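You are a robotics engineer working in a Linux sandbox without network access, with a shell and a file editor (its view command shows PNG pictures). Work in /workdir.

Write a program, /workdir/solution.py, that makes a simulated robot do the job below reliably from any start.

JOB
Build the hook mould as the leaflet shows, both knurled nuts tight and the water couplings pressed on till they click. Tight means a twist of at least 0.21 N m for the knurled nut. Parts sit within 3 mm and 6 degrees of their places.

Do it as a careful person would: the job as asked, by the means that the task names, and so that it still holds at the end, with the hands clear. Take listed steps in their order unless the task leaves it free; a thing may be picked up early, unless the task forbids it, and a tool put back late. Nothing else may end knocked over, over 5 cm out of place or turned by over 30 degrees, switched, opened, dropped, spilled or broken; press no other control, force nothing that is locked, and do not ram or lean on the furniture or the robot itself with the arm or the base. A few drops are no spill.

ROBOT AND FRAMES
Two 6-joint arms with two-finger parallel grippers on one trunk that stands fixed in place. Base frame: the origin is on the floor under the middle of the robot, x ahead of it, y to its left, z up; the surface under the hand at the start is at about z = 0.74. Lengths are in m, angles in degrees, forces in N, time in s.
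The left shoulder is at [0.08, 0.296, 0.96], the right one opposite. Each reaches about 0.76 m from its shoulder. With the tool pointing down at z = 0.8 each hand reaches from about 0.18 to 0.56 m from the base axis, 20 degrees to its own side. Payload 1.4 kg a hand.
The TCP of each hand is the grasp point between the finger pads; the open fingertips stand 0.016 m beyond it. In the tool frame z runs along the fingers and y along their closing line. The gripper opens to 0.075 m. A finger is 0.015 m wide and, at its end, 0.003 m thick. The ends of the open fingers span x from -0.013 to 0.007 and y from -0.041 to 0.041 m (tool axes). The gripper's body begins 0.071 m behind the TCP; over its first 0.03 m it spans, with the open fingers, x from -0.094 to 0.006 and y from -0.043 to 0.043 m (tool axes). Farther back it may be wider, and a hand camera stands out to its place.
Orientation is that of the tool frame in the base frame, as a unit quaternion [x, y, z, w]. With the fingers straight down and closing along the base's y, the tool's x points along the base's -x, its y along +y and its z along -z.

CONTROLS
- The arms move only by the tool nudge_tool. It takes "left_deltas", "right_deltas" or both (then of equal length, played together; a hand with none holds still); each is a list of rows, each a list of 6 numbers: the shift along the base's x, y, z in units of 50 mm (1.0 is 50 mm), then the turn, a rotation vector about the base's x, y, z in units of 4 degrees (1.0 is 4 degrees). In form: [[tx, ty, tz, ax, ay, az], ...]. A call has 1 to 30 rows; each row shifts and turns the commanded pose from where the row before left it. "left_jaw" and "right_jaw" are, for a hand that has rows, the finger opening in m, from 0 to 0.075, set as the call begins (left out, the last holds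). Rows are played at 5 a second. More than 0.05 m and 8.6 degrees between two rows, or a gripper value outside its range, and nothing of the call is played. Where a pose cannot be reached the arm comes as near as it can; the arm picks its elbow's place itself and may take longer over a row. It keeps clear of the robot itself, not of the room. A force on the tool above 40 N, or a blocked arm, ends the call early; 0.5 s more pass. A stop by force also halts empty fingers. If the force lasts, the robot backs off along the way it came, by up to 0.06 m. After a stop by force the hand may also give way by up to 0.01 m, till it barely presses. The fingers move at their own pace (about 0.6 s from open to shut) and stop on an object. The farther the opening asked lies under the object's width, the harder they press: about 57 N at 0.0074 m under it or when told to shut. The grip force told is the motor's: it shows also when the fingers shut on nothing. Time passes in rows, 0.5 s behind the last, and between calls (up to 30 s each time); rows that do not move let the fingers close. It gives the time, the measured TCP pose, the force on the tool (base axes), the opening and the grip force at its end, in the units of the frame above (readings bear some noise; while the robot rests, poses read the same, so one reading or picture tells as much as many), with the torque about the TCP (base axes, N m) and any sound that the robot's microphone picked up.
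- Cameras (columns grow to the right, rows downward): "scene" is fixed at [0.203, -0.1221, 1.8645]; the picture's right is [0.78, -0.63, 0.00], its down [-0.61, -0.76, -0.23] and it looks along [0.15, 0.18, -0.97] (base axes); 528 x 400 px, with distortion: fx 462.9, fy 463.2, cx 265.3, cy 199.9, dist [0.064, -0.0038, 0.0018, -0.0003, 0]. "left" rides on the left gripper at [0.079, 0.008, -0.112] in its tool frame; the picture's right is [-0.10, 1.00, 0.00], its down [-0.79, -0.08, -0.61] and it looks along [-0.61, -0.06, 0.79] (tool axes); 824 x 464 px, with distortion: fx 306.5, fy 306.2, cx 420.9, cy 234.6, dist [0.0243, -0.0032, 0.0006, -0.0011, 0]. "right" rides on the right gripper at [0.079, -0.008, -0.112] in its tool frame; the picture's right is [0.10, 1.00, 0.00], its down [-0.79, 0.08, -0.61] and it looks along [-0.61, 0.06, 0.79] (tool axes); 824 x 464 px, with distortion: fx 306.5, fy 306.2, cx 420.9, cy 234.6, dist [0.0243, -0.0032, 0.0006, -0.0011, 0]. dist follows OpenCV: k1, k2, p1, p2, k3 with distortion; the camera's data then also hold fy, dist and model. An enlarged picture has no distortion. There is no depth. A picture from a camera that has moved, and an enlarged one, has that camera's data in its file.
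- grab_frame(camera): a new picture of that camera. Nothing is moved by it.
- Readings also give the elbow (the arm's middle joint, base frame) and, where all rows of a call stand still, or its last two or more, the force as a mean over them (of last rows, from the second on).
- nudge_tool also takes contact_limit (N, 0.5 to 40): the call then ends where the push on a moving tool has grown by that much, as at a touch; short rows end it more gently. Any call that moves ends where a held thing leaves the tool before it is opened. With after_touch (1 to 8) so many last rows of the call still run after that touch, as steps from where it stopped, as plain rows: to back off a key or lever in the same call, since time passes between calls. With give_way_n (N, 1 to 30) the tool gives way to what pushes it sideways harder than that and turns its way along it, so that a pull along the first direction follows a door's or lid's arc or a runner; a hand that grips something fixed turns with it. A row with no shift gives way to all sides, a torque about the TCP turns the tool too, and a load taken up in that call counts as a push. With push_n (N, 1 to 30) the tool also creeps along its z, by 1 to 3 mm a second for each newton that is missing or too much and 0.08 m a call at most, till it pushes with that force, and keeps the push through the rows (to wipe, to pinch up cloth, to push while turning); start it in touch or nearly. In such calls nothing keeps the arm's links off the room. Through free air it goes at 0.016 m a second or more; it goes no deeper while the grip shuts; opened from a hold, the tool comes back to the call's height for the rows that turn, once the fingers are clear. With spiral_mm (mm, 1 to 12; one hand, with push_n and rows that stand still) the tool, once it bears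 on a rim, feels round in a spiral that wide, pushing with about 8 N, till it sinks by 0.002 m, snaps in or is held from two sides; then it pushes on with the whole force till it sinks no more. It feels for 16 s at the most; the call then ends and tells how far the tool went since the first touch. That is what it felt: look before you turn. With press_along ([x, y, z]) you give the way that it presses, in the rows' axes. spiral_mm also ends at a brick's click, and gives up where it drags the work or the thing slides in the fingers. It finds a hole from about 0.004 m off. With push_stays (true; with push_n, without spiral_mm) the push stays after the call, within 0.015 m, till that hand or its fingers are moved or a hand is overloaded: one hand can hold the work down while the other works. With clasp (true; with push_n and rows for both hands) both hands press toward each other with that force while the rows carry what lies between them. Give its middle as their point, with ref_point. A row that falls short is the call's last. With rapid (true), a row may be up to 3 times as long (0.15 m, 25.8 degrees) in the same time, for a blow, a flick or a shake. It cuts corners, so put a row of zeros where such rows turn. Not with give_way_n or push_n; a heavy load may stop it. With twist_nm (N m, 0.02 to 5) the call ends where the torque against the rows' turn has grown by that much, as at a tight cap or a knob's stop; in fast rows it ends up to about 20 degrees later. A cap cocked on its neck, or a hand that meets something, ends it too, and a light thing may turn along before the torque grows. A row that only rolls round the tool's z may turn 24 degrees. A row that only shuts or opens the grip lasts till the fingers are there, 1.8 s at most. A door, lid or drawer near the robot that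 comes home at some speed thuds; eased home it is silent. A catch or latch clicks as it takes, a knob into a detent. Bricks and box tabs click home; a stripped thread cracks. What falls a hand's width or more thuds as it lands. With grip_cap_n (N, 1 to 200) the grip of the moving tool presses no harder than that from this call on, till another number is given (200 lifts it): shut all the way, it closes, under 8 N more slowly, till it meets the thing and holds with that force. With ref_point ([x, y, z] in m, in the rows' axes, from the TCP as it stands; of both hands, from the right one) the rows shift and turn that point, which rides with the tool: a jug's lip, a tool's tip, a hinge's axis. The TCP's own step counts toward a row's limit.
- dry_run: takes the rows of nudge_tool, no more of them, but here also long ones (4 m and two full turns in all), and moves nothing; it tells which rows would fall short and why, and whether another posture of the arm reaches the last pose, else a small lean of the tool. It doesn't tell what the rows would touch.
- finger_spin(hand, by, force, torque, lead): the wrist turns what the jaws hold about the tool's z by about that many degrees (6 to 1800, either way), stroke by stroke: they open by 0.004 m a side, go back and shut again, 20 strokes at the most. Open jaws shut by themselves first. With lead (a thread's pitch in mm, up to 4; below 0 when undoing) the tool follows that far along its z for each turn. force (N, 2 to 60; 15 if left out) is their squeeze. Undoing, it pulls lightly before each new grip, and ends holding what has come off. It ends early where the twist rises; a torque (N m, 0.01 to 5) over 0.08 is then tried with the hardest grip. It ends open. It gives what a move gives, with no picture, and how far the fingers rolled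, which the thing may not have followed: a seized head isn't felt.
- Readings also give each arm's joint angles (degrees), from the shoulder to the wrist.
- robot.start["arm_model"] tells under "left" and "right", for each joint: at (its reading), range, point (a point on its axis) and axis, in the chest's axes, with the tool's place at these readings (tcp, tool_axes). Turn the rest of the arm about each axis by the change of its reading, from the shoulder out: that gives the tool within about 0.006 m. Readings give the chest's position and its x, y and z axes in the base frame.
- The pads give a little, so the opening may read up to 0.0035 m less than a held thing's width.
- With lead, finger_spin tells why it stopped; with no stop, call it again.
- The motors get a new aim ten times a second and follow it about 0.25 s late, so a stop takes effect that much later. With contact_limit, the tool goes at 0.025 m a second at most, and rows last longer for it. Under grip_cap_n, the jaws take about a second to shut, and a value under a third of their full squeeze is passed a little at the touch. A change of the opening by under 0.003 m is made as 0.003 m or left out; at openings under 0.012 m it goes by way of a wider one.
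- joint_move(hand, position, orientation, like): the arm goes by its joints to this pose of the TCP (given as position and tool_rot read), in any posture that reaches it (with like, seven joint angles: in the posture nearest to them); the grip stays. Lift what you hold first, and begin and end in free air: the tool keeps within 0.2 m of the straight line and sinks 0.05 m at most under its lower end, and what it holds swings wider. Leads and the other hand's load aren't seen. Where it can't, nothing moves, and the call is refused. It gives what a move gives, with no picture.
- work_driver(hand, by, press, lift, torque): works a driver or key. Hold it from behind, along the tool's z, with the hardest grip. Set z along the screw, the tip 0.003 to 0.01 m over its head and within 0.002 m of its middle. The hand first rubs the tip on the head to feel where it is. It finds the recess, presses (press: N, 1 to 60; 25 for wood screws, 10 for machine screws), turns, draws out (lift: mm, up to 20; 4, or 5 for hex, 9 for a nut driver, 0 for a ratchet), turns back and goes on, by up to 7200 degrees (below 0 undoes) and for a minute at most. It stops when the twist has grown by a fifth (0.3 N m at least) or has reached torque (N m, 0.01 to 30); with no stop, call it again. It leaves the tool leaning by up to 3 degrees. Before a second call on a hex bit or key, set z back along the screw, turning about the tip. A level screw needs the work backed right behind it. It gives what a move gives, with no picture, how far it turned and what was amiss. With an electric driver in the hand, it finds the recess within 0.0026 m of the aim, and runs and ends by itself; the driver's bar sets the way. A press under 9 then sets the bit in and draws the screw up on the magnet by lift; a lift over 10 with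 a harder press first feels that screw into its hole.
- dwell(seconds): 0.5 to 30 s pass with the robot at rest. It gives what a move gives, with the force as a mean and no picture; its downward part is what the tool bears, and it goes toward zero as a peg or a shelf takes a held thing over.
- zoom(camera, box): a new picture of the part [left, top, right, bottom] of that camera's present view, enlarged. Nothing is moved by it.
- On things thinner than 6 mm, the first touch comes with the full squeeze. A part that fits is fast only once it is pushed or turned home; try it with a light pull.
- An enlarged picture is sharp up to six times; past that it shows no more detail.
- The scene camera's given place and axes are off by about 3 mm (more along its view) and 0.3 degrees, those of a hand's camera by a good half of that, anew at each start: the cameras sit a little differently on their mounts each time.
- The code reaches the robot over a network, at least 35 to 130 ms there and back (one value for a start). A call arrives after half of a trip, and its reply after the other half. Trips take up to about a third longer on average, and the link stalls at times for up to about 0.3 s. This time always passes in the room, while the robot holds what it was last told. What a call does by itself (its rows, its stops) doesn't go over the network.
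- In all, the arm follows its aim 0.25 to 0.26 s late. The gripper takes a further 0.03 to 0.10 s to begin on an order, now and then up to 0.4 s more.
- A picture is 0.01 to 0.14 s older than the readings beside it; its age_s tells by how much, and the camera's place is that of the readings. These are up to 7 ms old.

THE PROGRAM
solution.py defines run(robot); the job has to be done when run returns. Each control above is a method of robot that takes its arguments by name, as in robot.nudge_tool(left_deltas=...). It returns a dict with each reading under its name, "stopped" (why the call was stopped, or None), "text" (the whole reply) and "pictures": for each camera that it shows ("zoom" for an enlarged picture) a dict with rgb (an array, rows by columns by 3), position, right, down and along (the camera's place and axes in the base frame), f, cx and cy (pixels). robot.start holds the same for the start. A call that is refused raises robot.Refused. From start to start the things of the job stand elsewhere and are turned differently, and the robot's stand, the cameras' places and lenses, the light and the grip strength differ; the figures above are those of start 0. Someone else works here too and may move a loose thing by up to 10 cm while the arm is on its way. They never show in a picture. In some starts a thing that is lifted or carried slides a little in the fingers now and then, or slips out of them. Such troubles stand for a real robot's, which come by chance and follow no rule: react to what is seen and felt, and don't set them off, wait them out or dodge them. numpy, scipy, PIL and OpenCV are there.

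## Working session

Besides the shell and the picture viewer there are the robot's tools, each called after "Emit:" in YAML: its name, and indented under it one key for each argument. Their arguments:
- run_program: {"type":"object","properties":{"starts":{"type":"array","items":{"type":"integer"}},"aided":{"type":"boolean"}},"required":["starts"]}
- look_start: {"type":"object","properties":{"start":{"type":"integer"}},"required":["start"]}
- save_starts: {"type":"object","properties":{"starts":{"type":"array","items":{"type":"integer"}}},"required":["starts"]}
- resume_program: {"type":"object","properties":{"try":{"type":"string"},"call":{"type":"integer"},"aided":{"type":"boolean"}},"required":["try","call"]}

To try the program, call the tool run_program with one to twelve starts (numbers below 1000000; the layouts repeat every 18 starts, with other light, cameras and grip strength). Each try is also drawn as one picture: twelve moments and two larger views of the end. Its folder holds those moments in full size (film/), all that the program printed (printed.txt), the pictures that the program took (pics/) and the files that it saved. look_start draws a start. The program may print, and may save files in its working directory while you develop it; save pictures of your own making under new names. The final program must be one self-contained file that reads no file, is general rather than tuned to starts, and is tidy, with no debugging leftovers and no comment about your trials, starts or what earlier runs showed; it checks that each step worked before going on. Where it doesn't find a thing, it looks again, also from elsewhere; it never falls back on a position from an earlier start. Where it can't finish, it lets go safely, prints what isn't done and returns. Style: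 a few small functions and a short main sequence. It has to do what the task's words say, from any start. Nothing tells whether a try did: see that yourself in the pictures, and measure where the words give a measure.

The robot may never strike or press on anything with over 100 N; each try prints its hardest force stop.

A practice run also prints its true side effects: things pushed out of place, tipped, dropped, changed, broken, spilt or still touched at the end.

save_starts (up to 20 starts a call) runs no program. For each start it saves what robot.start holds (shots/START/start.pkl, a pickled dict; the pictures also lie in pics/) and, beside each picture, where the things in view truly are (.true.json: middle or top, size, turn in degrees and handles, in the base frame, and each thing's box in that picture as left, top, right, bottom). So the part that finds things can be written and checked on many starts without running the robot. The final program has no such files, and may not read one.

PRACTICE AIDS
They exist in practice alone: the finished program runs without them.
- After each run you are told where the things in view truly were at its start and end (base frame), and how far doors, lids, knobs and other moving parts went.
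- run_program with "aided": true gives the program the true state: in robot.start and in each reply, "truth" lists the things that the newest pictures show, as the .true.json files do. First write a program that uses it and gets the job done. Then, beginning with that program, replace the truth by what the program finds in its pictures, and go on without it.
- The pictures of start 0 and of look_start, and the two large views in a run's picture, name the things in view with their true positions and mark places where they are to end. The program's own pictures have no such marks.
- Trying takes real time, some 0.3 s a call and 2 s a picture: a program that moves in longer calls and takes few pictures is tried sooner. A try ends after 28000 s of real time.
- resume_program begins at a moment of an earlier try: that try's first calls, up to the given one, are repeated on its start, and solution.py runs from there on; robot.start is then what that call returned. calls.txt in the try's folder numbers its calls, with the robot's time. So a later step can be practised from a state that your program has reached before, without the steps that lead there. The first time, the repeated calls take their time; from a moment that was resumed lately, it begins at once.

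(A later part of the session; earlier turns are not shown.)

```bash
cd /workdir; cat src/c_arm.py
```

```text
# ---------------------------------------------------------------- arms

LINKS = ((0, 0, 0), (20, 0, 0), (0, 0, 264), (0, 0, 252.2), (0, 0, 74), (0, 0, 0))
AXES = (2, 1, 1, 1, 0, 2)
BENT = np.array([0, 0, -13.76, 13.76, 0, 0])
LOW, HIGH = np.array([[-148, -88, 26, -88, -88, -118], [148, 118, 175, 88, 88, 118]])
STIFFNESS = np.radians([80, 80, 80, 8, 7, 7])
TCP, PAD = pose((44, 0, 166.3)), pose((1, 0, 10))
DOWN = pose(R=turn(1, 180))
HAND_POINTS = np.array([c for corners in hand_shape(60).corners for c in corners if c[2] < -60 or c[2] > 0])
MOUNTS = {"left": (79, 7.75, -112, -28.41, -31.36, 91.78), "right": (79, -7.75, -112, -30.56, -27.74, 81.13)}


class Trouble(Exception):
    """A step did not go as planned."""


def chain(q, errors=None):
    """The frames from the shoulder to the TCP, each followed by a small error twist."""
    errors = [np.eye(4)] * 8 if errors is None else from_twists(errors)
    frames = [errors[0]]
    for link, axis, angle, error in zip(LINKS, AXES, (q + BENT).T, errors[1:]):
        frames.append(frames[-1] @ pose(link, turn(axis, angle)) @ error)
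    return frames + [frames[-1] @ TCP @ errors[7]]


def solve(T):
    """Joint angles for TCP poses relative to the shoulder; out of reach gives a straight elbow."""
    R = T[..., :3, :3]
    x, y, z = np.moveaxis(T[..., :3, 3] - R @ TCP[:3, 3], -1, 0)
    swing = np.arctan2(y, x)
    c, s = np.cos(swing)[..., None], np.sin(swing)[..., None]
    out, side = c * R[..., 0, :] + s * R[..., 1, :], c * R[..., 1, :] - s * R[..., 0, :]
    pitch = np.arctan2(out[..., 2], R[..., 2, 2]) % (2 * np.pi)
    r, h = np.hypot(x, y) - 20 - 74 * np.sin(pitch), z - 74 * np.cos(pitch)
    bend = np.arccos(np.clip((r * r + h * h - 264 ** 2 - 252.2 ** 2) / (2 * 264 * 252.2), -1, 1))
    lift = np.arctan2(r, h) - np.arctan2(252.2 * np.sin(bend), 264 + 252.2 * np.cos(bend))
    wrist = pitch - lift - bend, -np.arcsin(side[..., 2].clip(-1, 1)), np.arctan2(side[..., 0], side[..., 1])
    return np.degrees(np.stack((swing, lift, bend, *wrist), -1)) - BENT


def margin(q):
    return np.minimum(q - LOW, HIGH - q).min(-1)


def leverage(q, point):
    """The joint torques (N m) for each unit of force at a point of the tool, and of torque (base axes)."""
    frames = chain(q)
    point = apply(frames[-1], point)
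    return np.array([np.r_[np.cross(F[:3, i], point - F[:3, 3]) / 1000, F[:3, i]] for F, i in zip(frames[1:], AXES)])


class Kinematics:
    """Where the hand truly is for given joint readings; a Kalman filter learns the arm's errors."""

    def __init__(self, side):
        self.shoulder = pose((60, 300 * side, 960))
        sizes = np.tile([1.5, 1.5, 1.5, 0.1, 0.1, 0.1], (9, 1))
        sizes[0, :2], sizes[7], sizes[8] = 20, (1.5, 1.5, 1.5, 0.5, 0.7, 0.5), 0.7
        self.offsets = [6 * (j + 1) + 3 + axis for j, axis in enumerate(AXES)]
        sizes.flat[self.offsets] = 2.5
        self.errors, self.doubt, self.last = np.zeros(54), np.diag(sizes.ravel() ** 2), np.zeros(6)

    @staticmethod
    def loads(q):
        """How much the hand's weight bends each joint."""
        return -3.3 * leverage(q, (-44, 0, -116))[:, 2]

    def frames(self, q):
        return [self.shoulder @ F for F in chain(q + self.errors[48:] * self.loads(q), self.errors[:48].reshape(8, 6))]

    def tool(self, q):
        return self.frames(q)[-1]

    def roughly(self, T):
        """Joint readings for one or many tool poses, good to a degree."""
        stand, tool = self.shoulder @ from_twist(self.errors[:6]), from_twist(self.errors[42:48])
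        return solve(inv(stand) @ T @ inv(tool)) - self.errors[self.offsets]

    def joints(self, T):
        q = goal = self.roughly(T)
        for _ in range(3):
            q = q + goal - self.roughly(self.tool(q))
        return q

    def room(self, q):
        """How far the hand keeps from the robot's own stand and shoulder."""
        points = apply(self.shoulder @ chain(q)[-1], HAND_POINTS)
        stand = np.max((points * (1, 0, 1) + np.abs(points) * (0, 1, 0)) - (168, 455, 894), -1)
        return np.minimum(stand, norm(points[..., :2] - self.shoulder[:2, 3]) - 96).min(-1)

    def slope(self, q):
        frames = self.frames(q)
        H = np.hstack([carry_twist(inv(F) @ frames[-1]) for F in frames])
        return np.c_[H, H[:, self.offsets] * self.loads(q)]

    def loosen(self, degrees):
        self.doubt[self.offsets, self.offsets] += np.square(degrees)

    def expect(self, q):
        """The covariance of the tool's pose; play in the gears adds to it whenever the joints have moved."""
        motion, self.last = np.abs(q - self.last), q
        self.loosen(np.sqrt(np.minimum(motion, 0.06) ** 2 + 1e-4 * motion + 1e-4))
        H = self.slope(q)
        return H @ self.doubt @ H.T

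    def learn(self, q, T, covariance):
        """Take in a tool pose and its covariance that were fitted with this filter's own as a prior."""
        H = self.slope(q)
        prior = H @ self.doubt @ H.T
        gain = self.doubt @ H.T @ np.linalg.inv(prior)
        for _ in range(3):
            self.errors += gain @ to_twist(inv(self.tool(q)) @ T)
        self.doubt -= gain @ (prior - covariance) @ gain.T


class Arm:
    def __init__(self, robot, name):
        self.robot, self.name, self.side = robot, name, 1 if name == "left" else -1
        self.model, self.mount = Kinematics(self.side), from_twist(MOUNTS[name])
        self.held, self.grip, self.heard = None, None, ""
        self.note(robot.start)
        self.aim = self.q
        self.find_mount(View(robot.start["pictures"][name], self))

    def find_mount(self, view):
        """Correct the camera's place on the hand by where it sees the fingers."""
        fingers = Body("fingers", view.hand.pose, shape=finger_outline(self.gap))
        fit([view], [fingers], [Hint(fingers, (2, 2, 2, 0.1, 0.1, 0.1), fingers.pose)], reaches=(8, 5, 3, 2))
        self.mount = inv(fingers.pose) @ view.camera

    def feel(self, view):
        """Find by sight how the held part lies in the fingers; it may have slid."""
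        body, hand, found = self.held, view.hand, []
        slide = np.array([1, 0.3, 1, 0.4, 1.5, 0.4]) * (1, 1, 1, 1, min(1, 50 / body.shape.high[0]), 1)
        for spread in (0.5, 4):
            body.pose = hand.pose @ self.grip
            if spread > 1:
                body.pose = align(view, [body], [hand], hand.pose @ PAD, np.diag(spread * slide) ** 2) @ body.pose
            hint = Hint(body, spread * slide, hand.pose @ self.grip, axes=inv(self.grip) @ PAD)
            found.append((fit([view], [body], [hint], [hand], (5, 3, 2)).share[body] - 0.05 * len(found), body.pose))
            if found[0][0] > self.fit_share - 0.06:
                break
        share, T = max(found, key=lambda f: f[0])
        if share > 0.4:
            NOTE("   feel", self.fit_share, [round(f[0], 2) for f in found], to_twist(inv(hand.pose @ PAD) @ T @ inv(self.grip) @ PAD))  #D
            self.grip, self.fit_share = inv(hand.pose) @ T, share
        body.pose = hand.pose @ self.grip

    def note(self, reply):
        R = Rotation.from_quat(reply[self.name + "_tool_rot"]).as_matrix()
        self.q = solve(inv(self.model.shoulder) @ pose(np.multiply(reply[self.name + "_position"], 1000), R))
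        self.gap, self.reply = 1000 * reply[self.name + "_finger_gap"], reply
        self.heard += str(reply.get("heard") or "")

    @property
    def pose(self):
        return self.model.tool(self.q)

    def hand(self):
        return Body("hand", self.pose, shape=hand_shape(round(self.gap)))

    def look(self):
        return View(self.robot.grab_frame(camera=self.name)["pictures"][self.name], self)

    def play(self, path, step=40, jaw=None, rest=0, **options):
        """Move the aim through joint waypoints, in rows of at most `step` mm."""
        poses, path = [chain(self.aim)[-1]], [q.clip(LOW, HIGH) for q in path]
        for a, b in zip([self.aim, *path], path):
            n = int(np.ceil(max(np.abs(b - a) @ (9, 9, 8, 4.5, 3.5, 1) / step / 3, 1)))
            while True:
                leg = list(chain(np.linspace(a, b, n + 1))[-1])
                size = max(max(norm(r[:3]) * 50 / step, norm(r[3:]) * 4 / min(8.4, step / 3)) for r in rows_between(leg))
                if size <= 1:
                    break
                n = max(n + 1, int(n * size))
            poses += leg[1:]
        rows = rows_between(poses + poses[-1:] * rest)
        if jaw is not None:
            options[self.name + "_jaw"] = float(np.clip(jaw, 0, 75)) / 1000
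        short = False
        for i in range(0, len(rows), 30):
            try:
                self.note(self.robot.nudge_tool(**{self.name + "_deltas": rows[i:i + 30]}, **options))
                stopped, short = self.reply["stopped"], short or "short by" in self.reply["text"]
            except self.robot.Refused as refusal:
                stopped = str(refusal)
            if stopped:
                self.aim = self.q
                raise Trouble(stopped)
        self.aim = self.q if short else [self.aim, *path][-1]
        CALL(self)  #D

    def jaw(self, gap, force=200):
        self.play([], jaw=gap, rest=4, grip_cap_n=force)


def rows_between(poses):
    return [[*(b[:3, 3] - a[:3, 3]) / 50, *to_twist(b @ inv(a))[3:] / 4] for a, b in zip(poses, poses[1:])]
```

```bash
cd /workdir; cat src/d_fit.py src/e_find.py
```

```text
# ---------------------------------------------------------------- fitting shapes to pictures

class View:
    """A picture from an arm's camera, with the hand as a body whose pose can be fitted."""

    def __init__(self, picture, arm):
        self.arm, self.q, self.hand, self.rgb = arm, arm.q, arm.hand(), picture["rgb"]
        self.f = np.array([picture["f"], picture.get("fy", picture["f"])])
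        self.centre = np.array([picture["cx"], picture["cy"]])
        self.dist = picture.get("dist", np.zeros(5))
        self.size = np.array(self.rgb.shape[1::-1])
        smooth = cv2.GaussianBlur(self.rgb.astype(np.float32), (0, 0), 0.7)
        self.gx, self.gy = (cv2.Sobel(smooth, -1, i, 1 - i, scale=1 / 8) for i in (1, 0))
        self.tints = tints_of(smooth)

    @property
    def camera(self):
        return self.hand.pose @ self.arm.mount

    def project(self, points):
        p = apply(inv(self.camera), points)
        x, y = (np.where(p[..., 2] > 20, p[..., i] / np.maximum(p[..., 2], 20), 2.0).clip(-2, 2) for i in (0, 1))
        k1, k2, p1, p2, _ = self.dist
        r2 = x * x + y * y
        s = 1 + r2 * (k1 + k2 * r2) + 2 * (p1 * y + p2 * x)
        return np.stack((x * s + p2 * r2, y * s + p1 * r2), -1) * self.f + self.centre

    def inside(self, uv, border=3):
        return np.all((uv > border) & (uv < self.size - 1 - border), axis=-1)

    def directions(self, blur):
        """The picture's edge directions, as vectors of twice their angle."""
        xx, yy, xy = (np.einsum("ijk,ijk->ij", a, b) for a, b in ((self.gx,) * 2, (self.gy,) * 2, (self.gx, self.gy)))
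        return cv2.GaussianBlur(np.dstack((yy - xx, -2 * xy)) / (xx + yy + 80)[..., None], (0, 0), blur)


def tints_of(rgb):
    """Sort the pixels into the blue of the bare table and the colours of the parts."""
    r, g, b = np.moveaxis(rgb / (rgb.sum(2, keepdims=True) + 20), 2, 0)
    blueness = b - r
    table = np.median(blueness[blueness > min(0.06, np.percentile(blueness, 90))])
    tests = r - g > 0.2, blueness < -0.08, (blueness < 0.4 * table) | (g > b), blueness > table + 0.1
    return np.select(tests, (RED, BRASS, GREY, BLUE), BARE).astype(np.uint8)


def sample(image, uv):
    return cv2.remap(image, uv.astype(np.float32), None, cv2.INTER_LINEAR)


class Solids:
    """All convex solids of some bodies, in the base frame."""

    def __init__(self, bodies):
        self.centres = np.vstack([apply(b.pose, b.shape.centres) for b in bodies])
        self.radii = np.concatenate([b.shape.radii for b in bodies])
        self.planes = np.vstack([b.shape.planes @ inv(b.pose) for b in bodies])

    def hide(self, eye, points):
        """Which points cannot be seen from eye?"""
        rays, centres = points - eye, self.centres - eye
        along = (rays / norm(rays)[:, None]) @ centres.T
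        near = (np.sum(centres ** 2, 1) - along ** 2 < self.radii ** 2) & (along - self.radii < norm(rays)[:, None])
        i, j = np.nonzero(near)
        height = (self.planes @ np.r_[eye, 1] + 0.25)[j]
        rate = np.einsum("nkd,nd->nk", self.planes[j, :, :3], rays[i]) + 1e-9
        enter = np.where(rate < 0, -height / rate, 0).max(1, initial=0)
        leave = np.where(rate > 0, -height / rate, 1).min(1, initial=1)
        return np.bincount(i[enter < leave], minlength=len(points)) > 0

    def distance(self, points, limit=30.0):
        """A lower bound of each point's distance from the solids (below zero: inside), up to limit."""
        i, j = np.nonzero(norm(points[:, None] - self.centres) < self.radii + limit)
        out = np.full(len(points), limit)
        np.minimum.at(out, i, (np.einsum("nkd,nd->nk", self.planes[j, :, :3], points[i]) + self.planes[j, :, 3]).max(1))
        return out


class Edges:
    """The edges of some bodies that a view should show, and what the picture has across them."""

    def __init__(self, view, bodies, solids):
        self.view, self.bodies = view, bodies
        eye = view.camera[:3, 3]
        local = [b.shape.edges(apply(inv(b.pose), eye)) for b in bodies]
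        points = np.vstack([apply(b.pose, p) for b, (p, _) in zip(bodies, local)])
        steps = np.vstack([s @ b.pose[:3, :3].T for b, (_, s) in zip(bodies, local)])
        uv = view.project(points)
        keep = np.flatnonzero(view.inside(uv))
        keep = keep[~solids.hide(eye, points[keep])]
        self.owner = np.repeat(np.arange(len(bodies)), [len(p) for p, _ in local])[keep]
        self.local, self.uv = np.vstack([p for p, _ in local])[keep], uv[keep]
        self.points, self.steps = points[keep], steps[keep]
        along = (view.project(points[keep] + 0.1 * steps[keep]) - self.uv) * 10
        self.weight = np.minimum(norm(along) / 5, 1)
        self.normal = along[:, ::-1] * (1, -1) / (norm(along)[:, None] + 1e-9)

    def search(self, reach):
        """Keep the strongest steps of colour within reach (pixels) of each edge point."""
        offsets = np.arange(-reach - 1, reach + 2.0)
        uv = self.uv[:, None] + self.normal[:, None] * offsets[:, None]
        gx, gy = sample(self.view.gx, uv), sample(self.view.gy, uv)
        nx, ny = self.normal[:, 0, None, None], self.normal[:, 1, None, None]
        across, along = norm(gx * nx + gy * ny), norm(gx * ny - gy * nx)
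        a, b, c = across[:, :-2], across[:, 1:-1], across[:, 2:]
        peak = (b > a) & (b >= c) & (b > 1.6 * along[:, 1:-1]) & self.view.inside(uv[:, 1:-1], 1)
        strength = peak * b * b / (b * b + 30) * np.minimum(0.4 + b / 50, 1.3)
        place = offsets[1:-1] + 0.5 * (a - c) / np.minimum(a - 2 * b + c, -1e-6) * peak
        best = np.argsort(-strength, axis=1)[:, :4]
        self.strength, self.place = (np.take_along_axis(v, best, 1) for v in (strength, place))
        return self

    def match(self, spread):
        """The points in the base frame, how far each is from its picture edge, and how sure that is."""
        poses = np.array([b.pose for b in self.bodies])[self.owner]
        points = np.einsum("nij,nj->ni", poses[:, :3, :3], self.local) + poses[:, :3, 3]
        gaps = self.place - np.sum((self.view.project(points) - self.uv) * self.normal, 1)[:, None]
        w = self.strength * np.exp(-0.5 * (gaps / spread) ** 2)
        return points, np.sum(w * gaps, 1) / (w.sum(1) + 1e-9), w.sum(1) / (w.sum(1) + 0.15)

    def slope(self, points):
        """Pixels across the edge for each mm that a point moves."""
        R = self.view.camera[:3, :3]
        p = apply(inv(self.view.camera), points)
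        depth = np.maximum(p[:, 2:], 20)
        g = np.c_[self.normal, -np.sum(self.normal * p[:, :2], 1, keepdims=True) / depth]
        return g * self.view.f[0] / depth @ R.T


def twist_slope(T, points, slope):
    """Turn slopes per mm of point motion into slopes per twist of the frame T."""
    return np.c_[slope @ T[:3, :3], np.radians(np.cross(points - T[:3, 3], slope) @ T[:3, :3])]


class Hint:
    """Expect a body at pose T (relative to an anchor, if given), with sigmas or a covariance in `axes`."""

    def __init__(self, body, doubt, T, anchor=None, axes=np.eye(4)):
        self.body, self.pose, self.anchor, self.axes = body, T, anchor, axes
        self.weight = np.linalg.inv(np.linalg.cholesky(doubt) if np.ndim(doubt) == 2 else np.diag(doubt))

    def rows(self):
        expected = (self.anchor.pose @ self.pose if self.anchor else self.pose) @ self.axes
        slopes = {self.body: self.weight @ carry_twist(self.axes)}
        if self.anchor:
            slopes[self.anchor] = -self.weight @ carry_twist(self.pose @ self.axes)
        return -self.weight @ to_twist(inv(expected) @ self.body.pose @ self.axes), slopes


def carry_twist(T):
    """The matrix that gives, for a twist of a frame, the twist of the frame T that is fixed in it."""
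    R = T[:3, :3].T
    return np.block([[R, R @ np.radians(np.cross(np.eye(3), T[:3, 3])).T], [np.zeros((3, 3)), R]])


def fit(views, bodies, hints, others=(), reaches=(8, 4, 2)):
    """Move the hinted bodies and cameras until the bodies' edges lie on the pictures' edges.

    `others` only hide things. Returns, for each body, the share of its visible edge points that
    have a picture edge on them and the number of those points, and for each hinted one its covariance.
    """
    free = {b: slice(6 * i, 6 * i + 6) for i, b in enumerate(dict.fromkeys(h.body for h in hints))}
    information = np.eye(6 * len(free))
    for reach in reaches:
        solids = Solids([*bodies, *others])
        found = [e.search(reach) for e in (Edges(v, bodies, solids) for v in views) if len(e.uv)]
        for spread in np.geomspace(0.6 * reach, max(0.25 * reach, 0.7), 4) if free else ():
            rows = [edge_rows(e, spread, free) for e in found] + [hint_rows(h, free) for h in hints]
            J, r = np.vstack([j for j, _ in rows]), np.concatenate([r for _, r in rows])
            information = J.T @ J
            step = np.linalg.solve(information, J.T @ r)
            for body, columns in free.items():
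                body.pose = body.pose @ from_twist(step[columns])
    hit, seen = np.zeros((2, len(bodies)))
    for e in found:
        hit += np.bincount(e.owner, e.weight * e.match(0.8)[2], len(bodies))
        seen += np.bincount(e.owner, e.weight, len(bodies))
    covariance = np.linalg.inv(information)
    return Fit(dict(zip(bodies, hit / (seen + 1e-6))), dict(zip(bodies, seen)),
               {b: covariance[c, c] for b, c in free.items()})


class Fit:
    def __init__(self, share, seen, covariance):
        self.share, self.seen, self.covariance = share, seen, covariance
        self.overall = sum(share[b] * seen[b] for b in share) / (sum(seen.values()) + 12)


def edge_rows(edges, spread, free):
    points, gaps, sure = edges.match(spread)
    slope, J = edges.slope(points), np.zeros((len(gaps), 6 * len(free)))
    if edges.view.hand in free:
        J[:, free[edges.view.hand]] = -twist_slope(edges.view.hand.pose, points, slope)
    for i, body in enumerate(edges.bodies):
        if body in free:
            own = edges.owner == i
            J[own, free[body]] += twist_slope(body.pose, points[own], slope[own])
    w = np.sqrt(edges.weight * sure) / (1.3 * spread)
    return J * w[:, None], gaps * w


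def hint_rows(hint, free):
    r, slopes = hint.rows()
    J = np.zeros((6, 6 * len(free)))
    for body, slope in slopes.items():
        if body in free:
            J[:, free[body]] = slope
    return J, r


# ---------------------------------------------------------------- finding things

GRID = np.stack(np.meshgrid(np.arange(140, 820, 5), np.arange(-640, 640, 5), TABLE), -1)[:, :, 0]


def resting(body, sigma, eye=None):
    """Expect a body to rest on the table within sigma of where it is; its size says little on its distance from eye."""
    doubt = np.diag([sigma, sigma, 0.15, 0.15, 0.15, 30 * sigma / body.shape.high[0] ** 0.9]) ** 2
    if eye is not None:
        ray = apply(inv(body.footing()), eye) * 0.15 / body.shape.high[1]
        doubt[:3, :3] += np.outer(ray, ray)
    return Hint(body, doubt, body.footing() @ body.stance, axes=inv(body.stance))


def agreement(view, directions, poses, points, steps):
    """How well some edges lie on the picture's edges, for each of many poses."""
    uv = view.project(apply(poses, points))
    x, y = np.moveaxis(view.project(apply(poses, points + 0.2 * steps)) - uv, -1, 0)
    found = sample(directions, uv)
    return np.mean((found[..., 0] * (x * x - y * y) + found[..., 1] * 2 * x * y) / (x * x + y * y + 0.01), 1)


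def align(view, bodies, others, frame, covariance):
    """The shift of some bodies, within a wide doubt in the frame's axes, that best lays them on the picture."""
    edges = Edges(view, bodies, Solids([*bodies, *others]))
    pick, twists = some(len(edges.uv), 300), np.zeros((30, 6))
    points, steps = apply(inv(frame), edges.points[pick]), edges.steps[pick] @ frame[:3, :3]
    for blur, scale in ((6, 1.3), (4, 0.6), (3, 0.3), (2, 0.15), (1.2, 0.07)) if len(pick) else ():
        twists = np.repeat(twists, 30, 0) + scale * RANDOM.multivariate_normal(np.zeros(6), covariance, 900)
        score = agreement(view, view.directions(blur), frame @ from_twists(twists), points, steps)
        twists = twists[np.argsort(-score)[:30]]
    return frame @ from_twist(twists[0]) @ inv(frame)


def unexplained(view, bodies):
    """The picture's tints, without its border and the places that known bodies cover."""
    tints = view.tints.copy()
    tints[[0, -1]] = tints[:, [0, -1]] = UNSEEN
    for body in bodies:
        for corners in body.shape.corners:
            points = apply(body.pose, corners)
            if apply(inv(view.camera), points)[:, 2].min() > 20:
                outline = cv2.convexHull(view.project(points).round().astype(np.int32))
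                cv2.fillConvexPoly(tints, outline, UNSEEN)
                cv2.polylines(tints, [outline], True, UNSEEN, 3)
    return tints


def tints_at(view, tints, points):
    u, v = np.moveaxis(view.project(points).round().clip(0, view.size - 1).astype(int), -1, 0)
    return tints[v, u]


def open_table(view):
    """Which cells of GRID are not part of something big that is no table, like the floor or the leaflet."""
    foreign = np.uint8(tints_at(view, view.tints, GRID) != BARE)
    return cv2.dilate(cv2.erode(foreign, np.ones((21, 21))), np.ones((23, 23))) == 0


def likeness(view, tints, shape, stance, poses, count):
    """For each footing: the share of the shape that shows its tints, and of its surroundings that is table."""
    skin = apply(stance, shape.skin)
    mirrors = (shape.tints == GREY) & (skin[:, 2] < np.percentile(skin[:, 2], 65) - 0.1)
    pick = np.flatnonzero((shape.tints != UNSEEN) & ~mirrors)
    pick = pick[some(len(pick), count)]
    middle, half = (skin.max(0) + skin.min(0)) / 2, np.ptp(skin, axis=0) / 2
    inner = middle + (skin[pick] - middle) * np.maximum(1 - 2 / half, 0.7)
    a = np.linspace(0, 2 * np.pi, count // 2, endpoint=False)
    around = (middle + (half + 9) * (1.3 * np.c_[np.cos(a), np.sin(a), 0 * a]).clip(-1, 1)) * (1, 1, 0)
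    on, off = (tints_at(view, tints, apply(poses, p)) for p in (inner, around))
    alike = 0.5 * (on == shape.tints[pick]) + 0.5 * np.isin(on, shape.tints[pick]) + 0.4 * (on == UNSEEN)
    return np.mean(alike, 1), np.mean((off == BARE) + 0.5 * (off == UNSEEN), 1)


def candidates(view, tints, kind, stance, around=None):
    """The few places on the table where a thing of this kind would best explain the picture."""
    shape, above = SHAPES[kind], 1e3 * stance[2, :3]
    near = norm(GRID - view.camera[:3, 3]) < 1.9 * (view.camera[2, 3] - TABLE)
    if around is not None:
        near = norm(GRID[..., :2] - around[:2]) < 25
    height, own = np.percentile(apply(stance, shape.skin)[:, 2], 65), shape.tints[shape.tints != UNSEEN]
    seeds = GRID[near & open_table(view) & np.isin(tints_at(view, tints, GRID + (0, 0, height)), own)]
    period = TURNS[kind] if lean(stance) < 1 else 360
    twists = np.repeat(np.c_[seeds, 0 * seeds][some(len(seeds), 1000)], 12 if period else 1, 0)
    twists[:, 5] = RANDOM.uniform(0, period, len(twists))
    points, steps = shape.edges(above)
    pick = np.flatnonzero(~Solids([Body(kind, np.eye(4))]).hide(above, points))
    pick = pick[some(len(pick), 80)]
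    points, steps = apply(stance, points[pick]), steps[pick] @ stance[:3, :3].T
    wander = np.array([4, 4, 0, 0, 0, min(300 / shape.high[0], 15, period)])
    for blur, keep, scale in ((0, 60, 1), (2.5, 30, 0.5), (1.5, 12, 0.25), (1.0, 4, 0)):
        if not len(twists):
            return []
        poses = from_twists(twists)
        colour, bare = likeness(view, tints, shape, stance, poses, 48 if blur else 24)
        score = colour + 0.7 * bare + (blur and 1.5 * blur * agreement(view, view.directions(blur), poses, points, steps))
        best = distinct(twists, np.where((colour > 0.4) & (bare > 0.3), score, -1), 3 * wander * max(scale, 0.5), keep)
        twists = np.repeat(best, 25 if scale else 1, 0)
        twists += scale * wander * RANDOM.normal(size=twists.shape)
    return [Body(kind, T @ stance, stance) for T in from_twists(twists)]


def distinct(twists, score, apart, count):
    """The best twists, no two of them alike."""
    chosen = []
    while len(chosen) < count and score.max() > 0:
        chosen.append(twists[score.argmax()])
        score = np.where(np.all(np.abs(twists - chosen[-1]) <= apart, 1), -1, score)
    return np.reshape(chosen, (-1, 6))


def find(view, kind, known, stances, near=None):
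    """The thing of a kind that the picture shows best besides the known bodies, if any."""
    tints, best = unexplained(view, known), (0, None)
    for body in [b for stance in stances for b in candidates(view, tints, kind, stance, near)]:
        result = fit([view], [body], [resting(body, 3)], known, reaches=(4, 2))
        body.share, seen = result.share[body], result.seen[body]
        colour, bare = likeness(view, tints, body.shape, body.stance, body.footing()[None], 100)
        need = 0.42 if body.shape.tint == BLUE else 0.55 + 0.5 * max(0.7 - bare[0], 0)
        FOUND(view, kind, body.share, seen, colour[0], bare[0], body)  #D
        if body.share > need and seen > 0.08 * len(body.shape.points) and colour > 0.6:
            best = max(best, ((body.share + colour[0] - 0.9) * seen ** 0.5, body), key=lambda b: b[0])
    return best[1]


def find_base(view):
    """The base in a picture from an arm that is not yet calibrated: (merit, hand's pose seen from the base)."""
    start, prior, found = view.hand.pose, view.arm.model.expect(view.q), [(0, None)]
    for base in candidates(view, unexplained(view, [view.hand]), "base", np.eye(4)):
        swing = carry_twist(inv(base.pose) @ start) * (5, 5, 6, 2.5, 2.5, 1.5)
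        view.hand.pose = inv(align(view, [base], [view.hand], start, swing @ swing.T)) @ start
        result = fit([view], [base], [Hint(view.hand, prior, start), resting(base, 20)], [view.hand], reaches=(5, 3, 2))
        found.append(((result.share[base] - 0.5) * result.seen[base], inv(base.pose) @ view.hand.pose))
        view.hand.pose = start
    return max(found, key=lambda f: f[0])
```

```bash
cd /workdir; cat src/f_world.py src/g_plan.py
```

```text
class World:
    """What the robot believes: the base, the loose things on the table and the parts built in."""

    def __init__(self, arms):
        self.arms, self.base, self.loose, self.built = arms, None, [], {}
        self.table, self.fallen, self.lost_at = np.zeros(GRID.shape[:2], np.uint8), set(), {}
        self.failures = []

    def bodies(self):
        return [self.base, *self.built, *self.loose]

    def missing(self, kind):
        held = [arm.held for arm in self.arms if arm.held]
        return COUNTS[kind] - sum(b.kind == kind for b in self.bodies() + held)

    def cloud(self, without=None):
        """Points on all obstacles. Far places where no table was seen count as the leaflet's slope."""
        unknown = cv2.morphologyEx(np.uint8(GRID[..., 0] > 540) * (1 - self.table), cv2.MORPH_OPEN, np.ones((9, 9)))
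        depth = 5 * cv2.distanceTransform(unknown, cv2.DIST_L2, 3)[::2, ::2]
        slope = (GRID[::2, ::2] + depth[..., None] * (0, 0, 1.7))[(depth > 0) & (depth < 130)]
        return np.vstack([slope] + [apply(b.pose, b.shape.skin) for b in self.bodies() if b is not without])

    def calibrate(self, views):
        """Learn a fresh arm's errors from its views of the base, and find the things in them."""
        best = 0, None, None
        for view in views:
            best = max(best, (*find_base(view), view), key=lambda b: b[0])
            if best[0] > 50:
                break
        merit, seen_from_base, view = best
        if merit < 25:
            return False
        if self.base is None:
            T = view.hand.pose @ inv(seen_from_base)
            self.base = Body("base", flat(*T[:2, 3], TABLE, heading(T)))
        options = [self.base.pose @ flat(0, 0, 0, a) @ seen_from_base for a in (0, 180)]
        self.update(view, min(options, key=lambda T: norm(to_twist(inv(T) @ view.hand.pose))))
        self.search(view)
        done, rest = [view], [v for v in views if v is not view]
        while rest:
            view = min(rest, key=lambda v: min(norm(v.q - d.q) for d in done))
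            rest.remove(view)
            if self.update(view):
                self.search(view)
                done.append(view)
        return True

    def update(self, view, start=None, hints=()):
        """Fit the hand, what it holds and everything it sees. Tells whether the picture bears that out."""
        arm, hand = view.arm, view.hand
        expected, prior, held = arm.model.tool(view.q), arm.model.expect(view.q), [arm.held] if arm.held else []
        hand.pose = expected if start is None else start
        if start is None and np.trace(prior[:3, :3]) > 6 and not held:
            hand.pose = inv(align(view, self.bodies(), [hand], hand.pose, prior)) @ hand.pose
        if start is None and self.astray(view, Hint(hand, prior, expected)):
            arm.model.loosen(0.5)
            prior = arm.model.expect(view.q)
        hints = [Hint(hand, prior, expected), *hints]
        for body in held:
            arm.feel(view)
            hints.append(Hint(body, np.full(6, 0.1), arm.grip, hand))
        bodies = [b for b in self.bodies() if b is self.base or view.inside(view.project(apply(b.pose, b.shape.skin[::5])), -20).any()] + held
        before, eye = {b: b.pose for b in bodies}, view.camera[:3, 3]
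        hints += [resting(b, b.sigma, eye) for b in bodies if b in self.loose]
        hints += [self.built[b].hint(b) for b in bodies if b in self.built]
        result = fit([view], bodies, hints, [hand], reaches=(7, 4, 2))
        share = result.overall
        for body in bodies:
            body.share = result.share[body] if result.seen[body] > min(0.12 * len(body.shape.points), 12) else None
            if share < 0.45 or result.share[body] < 0.45 or (held and body in self.loose):
                body.pose = before[body]
            elif body in self.loose:
                body.drop(eye)
                body.sigma = 0.6 + np.trace(result.covariance[body][:2, :2] / 2) ** 0.5
        SEEN(self, view, bodies, result, share)  #D
        if share < 0.45:
            return False
        arm.model.learn(view.q, hand.pose, result.covariance[hand])
        self.chart(view)
        return True

    def astray(self, view, hint):
        """Does the mould fit much better with the hand some way off its expected pose? Then it is put there."""
        arm, hand, mould, found = view.arm, view.hand, [self.base, *self.built], []
        others = [hand, *self.loose] + [Body(b.kind, hand.pose @ arm.grip) for b in [arm.held] if b]
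        start, wide = hand.pose, np.array([3, 3, 3, 0.7, 0.7, 0.7])
        for hint in (hint, Hint(hand, wide, start)):
            hand.pose = inv(align(view, mould, others, start, np.diag(wide) ** 2)) @ start if found else start
            result = fit([view], mould, [hint], others, (5, 2))
            found.append(result.overall)
            if found[0] > 0.55 or sum(result.seen.values()) < 120:
                break
        if len(found) > 1: NOTE("   astray", *found, to_twist(inv(start) @ hand.pose))  #D
        if found[-1] < max(found[0] + 0.1, 0.5):
            hand.pose = start
        return hand.pose is not start

    def chart(self, view):
        """Mark where the view shows the bare table or a known thing on it."""
        tints = unexplained(view, [view.hand])
        near = norm(GRID - view.camera[:3, 3]) < 2.5 * (view.camera[2, 3] - TABLE)
        bare = np.uint8(near & (tints_at(view, tints, GRID) == BARE))
        self.table |= cv2.morphologyEx(bare, cv2.MORPH_OPEN, np.ones((5, 5)))
        for body in [self.base, *self.loose]:
            cells = (apply(body.pose, np.vstack(body.shape.corners))[:, :2] - GRID[0, 0, :2]) / 5
            outline = cv2.convexHull(cells.round().astype(np.int32))
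            cv2.polylines(cv2.fillConvexPoly(self.table, outline, 1), [outline], True, 1, 5)

    def find(self, view, kind, near=None):
        stances = STANCES[kind] if kind in self.fallen else STANCES[kind][:1]
        return find(view, kind, [*self.bodies(), view.hand], stances, near)

    def search(self, view, least=0.6):
        """Look again for the things that fit badly, forget those that are gone, and look for the missing."""
        for body in [b for b in self.loose if b.share is not None and b.share < least]:
            self.loose.remove(body)
            tints = unexplained(view, [*self.bodies(), view.hand])
            if likeness(view, tints, body.shape, body.stance, body.footing()[None], 100)[0] > 0.33:
                better = self.find(view, body.kind)
                near = better and norm(better.pose[:3, 3] - body.pose[:3, 3]) < 60
                self.loose.append(better if better and better.share > body.share + (0.03 if near else 0.25) else body)
            else:
                self.lost_at[body.kind] = body.pose[:3, 3]
        for kind in SHAPES:
            while self.missing(kind) > 0 and (body := self.find(view, kind)):
                self.loose.append(body)
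        for body in self.loose:
            body.share = None

    def confirm(self, view, body):
        """Does a close view show the body about as it is believed to lie? If not, the belief is replaced."""
        self.loose.remove(body)
        rival = self.find(view, body.kind, body.footing()[:3, 3])
        alike = rival and rival.stance is body.stance and abs(yaw_between(rival, body)) < 8
        sure = (body.share or 0) > 0.5 and (not rival or alike or rival.share < body.share + 0.02)
        if alike and norm(rival.pose[:3, 3] - body.pose[:3, 3]) < 10 and rival.share > (body.share or 0) + 0.05:
            body.pose = flat(*rival.footing()[:3, 3], heading(body.footing()) + yaw_between(rival, body)) @ body.stance
            sure = True
        if sure or rival:
            self.loose.append(body if sure else rival)
        self.lost_at[body.kind] = body.pose[:3, 3]
        return sure


def yaw_between(a, b):
    period = (TURNS[a.kind] or 1e-3) if lean(a.stance) < 1 else 360
    return (heading(a.footing()) - heading(b.footing()) + period / 2) % period - period / 2


class Seat:
    """Where a part belongs on an anchor, and how far above that it first meets a post, pin or rim."""

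    def __init__(self, kind, anchor, place, entry):
        self.kind, self.anchor, self.place, self.entry = kind, anchor, place, entry
        self.lift = 9 if kind == "nut" else 0

    def poses(self):
        return [self.anchor.pose @ self.place @ flat(0, 0, 0, a) for a in range(0, 360, TURNS[self.kind] or 15)]

    def nearest(self, T):
        """The one of the seat's equivalent poses that is most like T."""
        place, period = self.anchor.pose @ self.place, TURNS[self.kind] or 1e-3
        return place @ flat(0, 0, 0, round(heading(inv(place) @ T) / period) * period)

    def rise(self, body):
        """How far the body's highest corner stands above its place."""
        T = inv(self.nearest(body.pose)) @ body.pose
        return T[2, 3] - self.lift + np.abs(T[2, :2]) @ body.shape.high[:2]

    def hint(self, body):
        size = body.shape.high[:2].max()
        doubt = 0.4, 0.4, body.sigma, 50 * body.sigma / size, 50 * body.sigma / size, 20 / size
        return Hint(body, doubt, inv(self.anchor.pose) @ raised(self.nearest(body.pose), self.lift), self.anchor)


# ---------------------------------------------------------------- planning

HOVER = 55
ANY, ALONG, ACROSS = range(0, 180, 15), [90], [0]
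ASKEW = 6  # the cost of a grasp that only serves to fetch a part nearer
PINCHES = {  # place along the part, height of the fingertips, directions of the closing line, width, cost
    "spacer": [(0, 14, ALONG, 30, 0), (0, 14, ACROSS, 56, 0.3), (0, 14, [65, 115], 50, ASKEW)],
    "ejector plate": [(0, 2.5, ACROSS, 50, 0), (0, 20, [69.7], 53, 2)],
    "pocket plate": [(0, 3, ACROSS, 56, 0), (0, 11.3, ALONG, 21, 3)],
    "cover plate": [(0, 2.5, ACROSS, 56, 0), (NIPPLE, 13.5, ANY, 7.2, ASKEW), (-NIPPLE, 13.5, ANY, 7.2, ASKEW)],
    "insert": [(0, 8.5, ACROSS, 48, 0), (0, 8.5, ALONG, 36, 1.5), (0, 6, [68, 112], 55, ASKEW), (0, 6, [20, 160], 62, ASKEW)],
    "runner bar": [(0, 8.5, ACROSS, 48, 0), (0, 8.5, ALONG, 14, 1.5), (0, 6, [50, 70, 110, 130], 45, ASKEW)],
    "spring": [(0, 7, ANY, 15.6, 0)],
    "nut": [(0, 3.5, ANY, 29.4, 0)],
    "bush": [(0, 15, ANY, 22, 0)],
    "ring": [(0, 2.5, ANY, 46, 0)],
    "coupling": [(0, 4, ANY, 18, 0)],
}
BULK = HAND_POINTS[HAND_POINTS[:, 2] < 0]


def pinches(kind, stance):
    if lean(stance) < 1:
        return PINCHES[kind]
    length, width, height = np.ptp(apply(stance, np.vstack(SHAPES[kind].corners)), axis=0)
    tip = max(apply(stance, (0, 0, WAISTS[kind]))[2] - 6, 2)
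    if TURNS[kind]:
        return [(0, tip, ACROSS, width, 0), (0, tip, ALONG, length, 0)]
    return [(0, tip, ACROSS if lean(stance) < 100 else ANY, width, 0)]


def pinch(x, tip, yaw, tilt):
    """The hand's pose with the lowest corner of its fingers at the height `tip`."""
    return flat(x, 0, tip + 6 * np.abs(turn(1, tilt)[2]).sum(), yaw) @ pose(R=turn(1, 180 - tilt)) @ inv(PAD)


class Grasps:
    """The ways to take a part that rests in a stance, as poses of the hand in the part's frame."""

    def __init__(self, kind, stance):
        rows = [(inv(stance) @ pinch(x, tip, yaw + flip, tilt), width, cost, x != 0)
                for x, tip, yaws, width, cost in pinches(kind, stance)
                for tilt in (-40, -30, -20, -10, 0, 10, 20, 30, 40, 50, 55) for yaw in yaws for flip in (0, 180)]
        self.pose, self.width, self.cost, self.drags = map(np.array, zip(*rows))
        self.seats = (self.cost < ASKEW) & (lean(stance) < 1)


class Move:
    """Take a body by a grasp and bring it to a goal: its seat, or a stance on the table."""

    def __init__(self, cost, arm, body, grasps, index, goal, stance=None):
        self.cost, self.arm, self.body, self.goal, self.stance = cost, arm, body, goal, stance
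        self.origin = body.pose, body.stance
        self.grasp, self.width, self.drags = grasps.pose[index], grasps.width[index], grasps.drags[index]


def strain(arm, hands, rise):
    """How awkward poses of the hand are, also `rise` above; infinite where the arm cannot take them."""
    q = arm.model.roughly(hands)
    room = np.minimum(margin(q), margin(arm.model.roughly(raised(hands, rise))))
    cost = np.where(room > 0, 25 / (room.clip(0, 30) + 2.5) - 0.77 + 5 * (1 + hands[..., 2, 2]), np.inf)
    possible = np.isfinite(cost)
    free = np.minimum(arm.model.room(q[possible]), 20)
    clear = (apply(hands[possible], BULK)[..., 2].min(1) > TABLE + 6) & (free > 0)
    cost[possible] += np.where(clear, 2 - free / 10, np.inf)
    return cost


def clearance(bodies, cloud, limit=12.0):
    solids = Solids(bodies)
    low, high = (solids.centres - solids.radii[:, None]).min(0), (solids.centres + solids.radii[:, None]).max(0)
    return solids.distance(cloud[np.all((cloud > low - limit) & (cloud < high + limit), 1)], limit).min(initial=limit)


class Planner:
    """Finds the best move for one body: straight to a seat, or by way of a free spot on the table."""

    def __init__(self, world, body, goals, rise):
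        self.world, self.body, self.goals, self.rise = world, body, np.array(goals), rise
        self.cloud, self.known = world.cloud(without=body), {}

    def crowding(self, place, grasp, width):
        hand = Body("hand", place @ grasp, shape=hand_shape(round(width + 8)))
        key = hand.pose.round(2).tobytes()
            room = clearance([hand], np.r_[self.cloud, apply(place, self.body.shape.skin)], 3.5)
            self.known[key] = (3.5 - room) ** 2 / 3 if room > 0.3 else np.inf

    def costs(self, places, grasps, rise, careful=True):
        """The cost for each arm, place of the body and grasp."""
        cost = np.array([strain(arm, places[:, None] @ grasps.pose, rise) for arm in self.world.arms])
        for i, j in zip(*np.nonzero(np.isfinite(cost).any(0))) if careful else ():
            cost[:, i, j] += self.crowding(places[i], grasps.pose[j], grasps.width[j])
        return cost

    def seating(self, grasps):
        slant = 1 + (self.goals[:, None] @ grasps.pose)[..., 2, 2]
        return self.costs(self.goals, grasps, self.rise) + 12 * slant + np.where(grasps.seats, 0, np.inf)

    def spots(self, stance):
        """Poses of the body on free parts of the table near the base."""
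        free = self.world.table.copy()
        i, j = ((self.cloud[:, :2] - GRID[0, 0, :2]) / 5).round().clip(0, np.array(free.shape[::-1]) - 1).astype(int).T
        free[j, i] = 0
        room = 5 * cv2.distanceTransform(free, cv2.DIST_L2, 3)
        twists = RANDOM.uniform((260, -450, TABLE, 0, 0, 0), (560, 450, TABLE, 0, 0, 360), (6000, 6))
        spots = from_twists(twists) @ stance
        skin = self.body.shape.skin[some(len(self.body.shape.skin), 150)]
        cells = (apply(spots, skin)[..., :2] - GRID[0, 0, :2]) / 5
        return spots[sample(room, cells).min(1) > 16][:300]

    @functools.cache
    def prospects(self, stance):
        """For the body in a stance: its grasps, the work that follows each, free spots and the work left from each."""
        kind, stance = self.body.kind, STANCES[self.body.kind][stance]
        grasps, spots = Grasps(kind, stance), self.spots(stance)
        then = self.seating(grasps).min(1, keepdims=True)
        for k, other in enumerate(STANCES[kind]):
            if lean(other) < lean(stance) - 1:
                *_, places, left = self.prospects(k)
                put = 3 + self.costs(places, grasps, HOVER, False) + left[:, None]
                then = np.minimum(then, put.min(1, keepdims=True, initial=np.inf))
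        later = 30 + norm(spots[:, :2, 3] - self.goals[0, :2, 3]) / 50 + lean(stance) / 6
        left = (self.costs(spots, grasps, HOVER, False) + grasps.cost + then).min((0, 2))
        return grasps, grasps.cost + then, later, spots, np.minimum(left, later)

    def best(self):
        body, arms = self.body, self.world.arms
        grasps = Grasps(body.kind, body.stance)
        take = self.costs(body.pose[None], grasps, HOVER) + grasps.cost
        for arm, T in self.world.failures:
            take[arms.index(arm)] += 2 * (np.sum((body.pose @ grasps.pose * T)[:, :3, :3], (1, 2)) > 2.8)
        total = take + self.seating(grasps)
        a, g, n = np.unravel_index(total.argmin(), total.shape)
        moves = [Move(total[a, g, n], arms[a], body, grasps, n, self.goals[g])]
        for k, stance in enumerate(STANCES[body.kind] if moves[0].cost > 4 else ()):
            if stance is body.stance or lean(stance) < lean(body.stance) - 1:
                moves += self.detours(grasps, take, k)
        return min(moves, key=lambda move: move.cost)

    def detours(self, grasps, take, k):
        """The best few moves that set the body down in its k-th stance."""
        (again, then, later, spots, left), stance, moves = self.prospects(k), STANCES[self.body.kind][k], []
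        shift = norm(spots[:, :2, 3] - self.body.pose[:2, 3])[:, None] * np.where(grasps.drags, 0.03, 0.002)
        total = (take + self.costs(spots, grasps, HOVER, False) + shift).min((0, 2)) + left
        for i in np.argsort(total)[:60]:
            if not np.isfinite(total[i]) or len(moves) == 3:
                break
            first = take + self.costs(spots[i:i + 1], grasps, HOVER) + shift[i]
            if not self.slides(spots[i]):
                first[..., grasps.drags] = np.inf
            rest = min((self.costs(spots[i:i + 1], again, HOVER) + then).min(), later[i])
            a, _, n = np.unravel_index(first.argmin(), first.shape)
            if np.isfinite(first.min()):
                moves.append(Move(3 + first.min() + rest, self.world.arms[a], self.body, grasps, n, spots[i], stance))
        return moves

    def slides(self, goal):
        """Is the way free to drag the body over the table to the goal?"""
        way = [Body(self.body.kind, T) for T in between(self.body.pose, goal, 12)]
        return abs(heading(inv(self.body.pose) @ goal)) < 60 and clearance(way[1:], self.cloud) > 5


def lookout(world, point, distance, across=None):
    """An arm and a pose for it, chosen with some chance, from which its camera sees a point."""
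    stands = [turn(2, yaw) @ turn(1, 180 - tilt) for yaw in range(0, 360, 20) for tilt in (-20, -10, 0, 10, 20)]
    hands = np.array([pose(point, R) @ pose((0.45 * distance - 60, 0, 112 - distance)) for R in stands])
    cost = np.array([strain(arm, hands, 20) for arm in world.arms]) + RANDOM.uniform(0, 1.5, (2, len(hands)))
    if across is not None:
        cost += 8 * np.abs(hands[:, :3, 1] @ turn(2, across)[:, 1]) ** 2
    cloud = world.cloud()
    for a, i in zip(*np.unravel_index(np.argsort(cost, axis=None)[:40], cost.shape)):
        if np.isfinite(cost[a, i]) and clearance([Body("hand", hands[i], shape=hand_shape(70))], cloud) > 11:
            return world.arms[a], hands[i]
    return None, None


def stroke(world, nut):
    """The arm and the poses of its hand, relative to a nut, that make the longest handy turn round it."""
    options, place = [], pose(nut.pose[:3, 3])
    for arm in world.arms:
        for tilt in range(-30, 31, 10):
            hands = np.array([pinch(0, PINCHES["nut"][0][1], yaw, tilt) for yaw in range(0, -720, -8)])
            free = np.isfinite(strain(arm, place @ hands, 20)) & (margin(arm.model.roughly(place @ hands)) > 8)
            marks = "".join(map(str, 1 * free))
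            run = max(marks.split("0"), key=len)[:25]
            options.append((len(run) - abs(tilt) / 3, arm, hands[marks.index(run):][:len(run)]))
    return max(options, key=lambda option: option[0])[1:]


def between(a, b, count):
    """Poses from a to b."""
    return a @ from_twists(np.linspace(0, 1, count + 1)[:, None] * to_twist(inv(a) @ b))


def route(world, arm, goal, gap):
    """Joint waypoints to the goal: the lowest way that keeps the hand and its load clear of everything."""
    cloud, ends = world.cloud(), (arm.pose, arm.model.tool(goal))

    def room(q):
        T = arm.model.tool(q)
        bodies = [Body("hand", T, shape=hand_shape(round(gap)))] + [Body(b.kind, T @ arm.grip) for b in [arm.held] if b]
        lowest = min(apply(b.pose, np.vstack(b.shape.corners))[:, 2].min() for b in bodies)
        return min(clearance(bodies, cloud, 18.0), lowest - TABLE, arm.model.room(q) + 10)

    need, best = min(room(arm.q) - 1, room(goal) - 1, 15), (-np.inf, None)
    for level in min(T[2, 3] for T in ends) + np.array([0, 30, 60, 90, 120, 160, 220]):
        path = [arm.model.joints(raised(T, max(level - T[2, 3], 0))).clip(LOW + 2, HIGH - 2) for T in ends]
        steps = int(np.abs(path[1] - path[0]) @ (9, 9, 8, 4.5, 3.5, 2) / 25) + 2
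        least = min(room(q) - max(need, 15 * min(k, steps - 1 - k, 2) / 2) for k, q in enumerate(np.linspace(*path, steps)))
        best = max(best, (least, path + [goal]), key=lambda b: b[0])
        if least >= 0:
            break
    return best[1]
```

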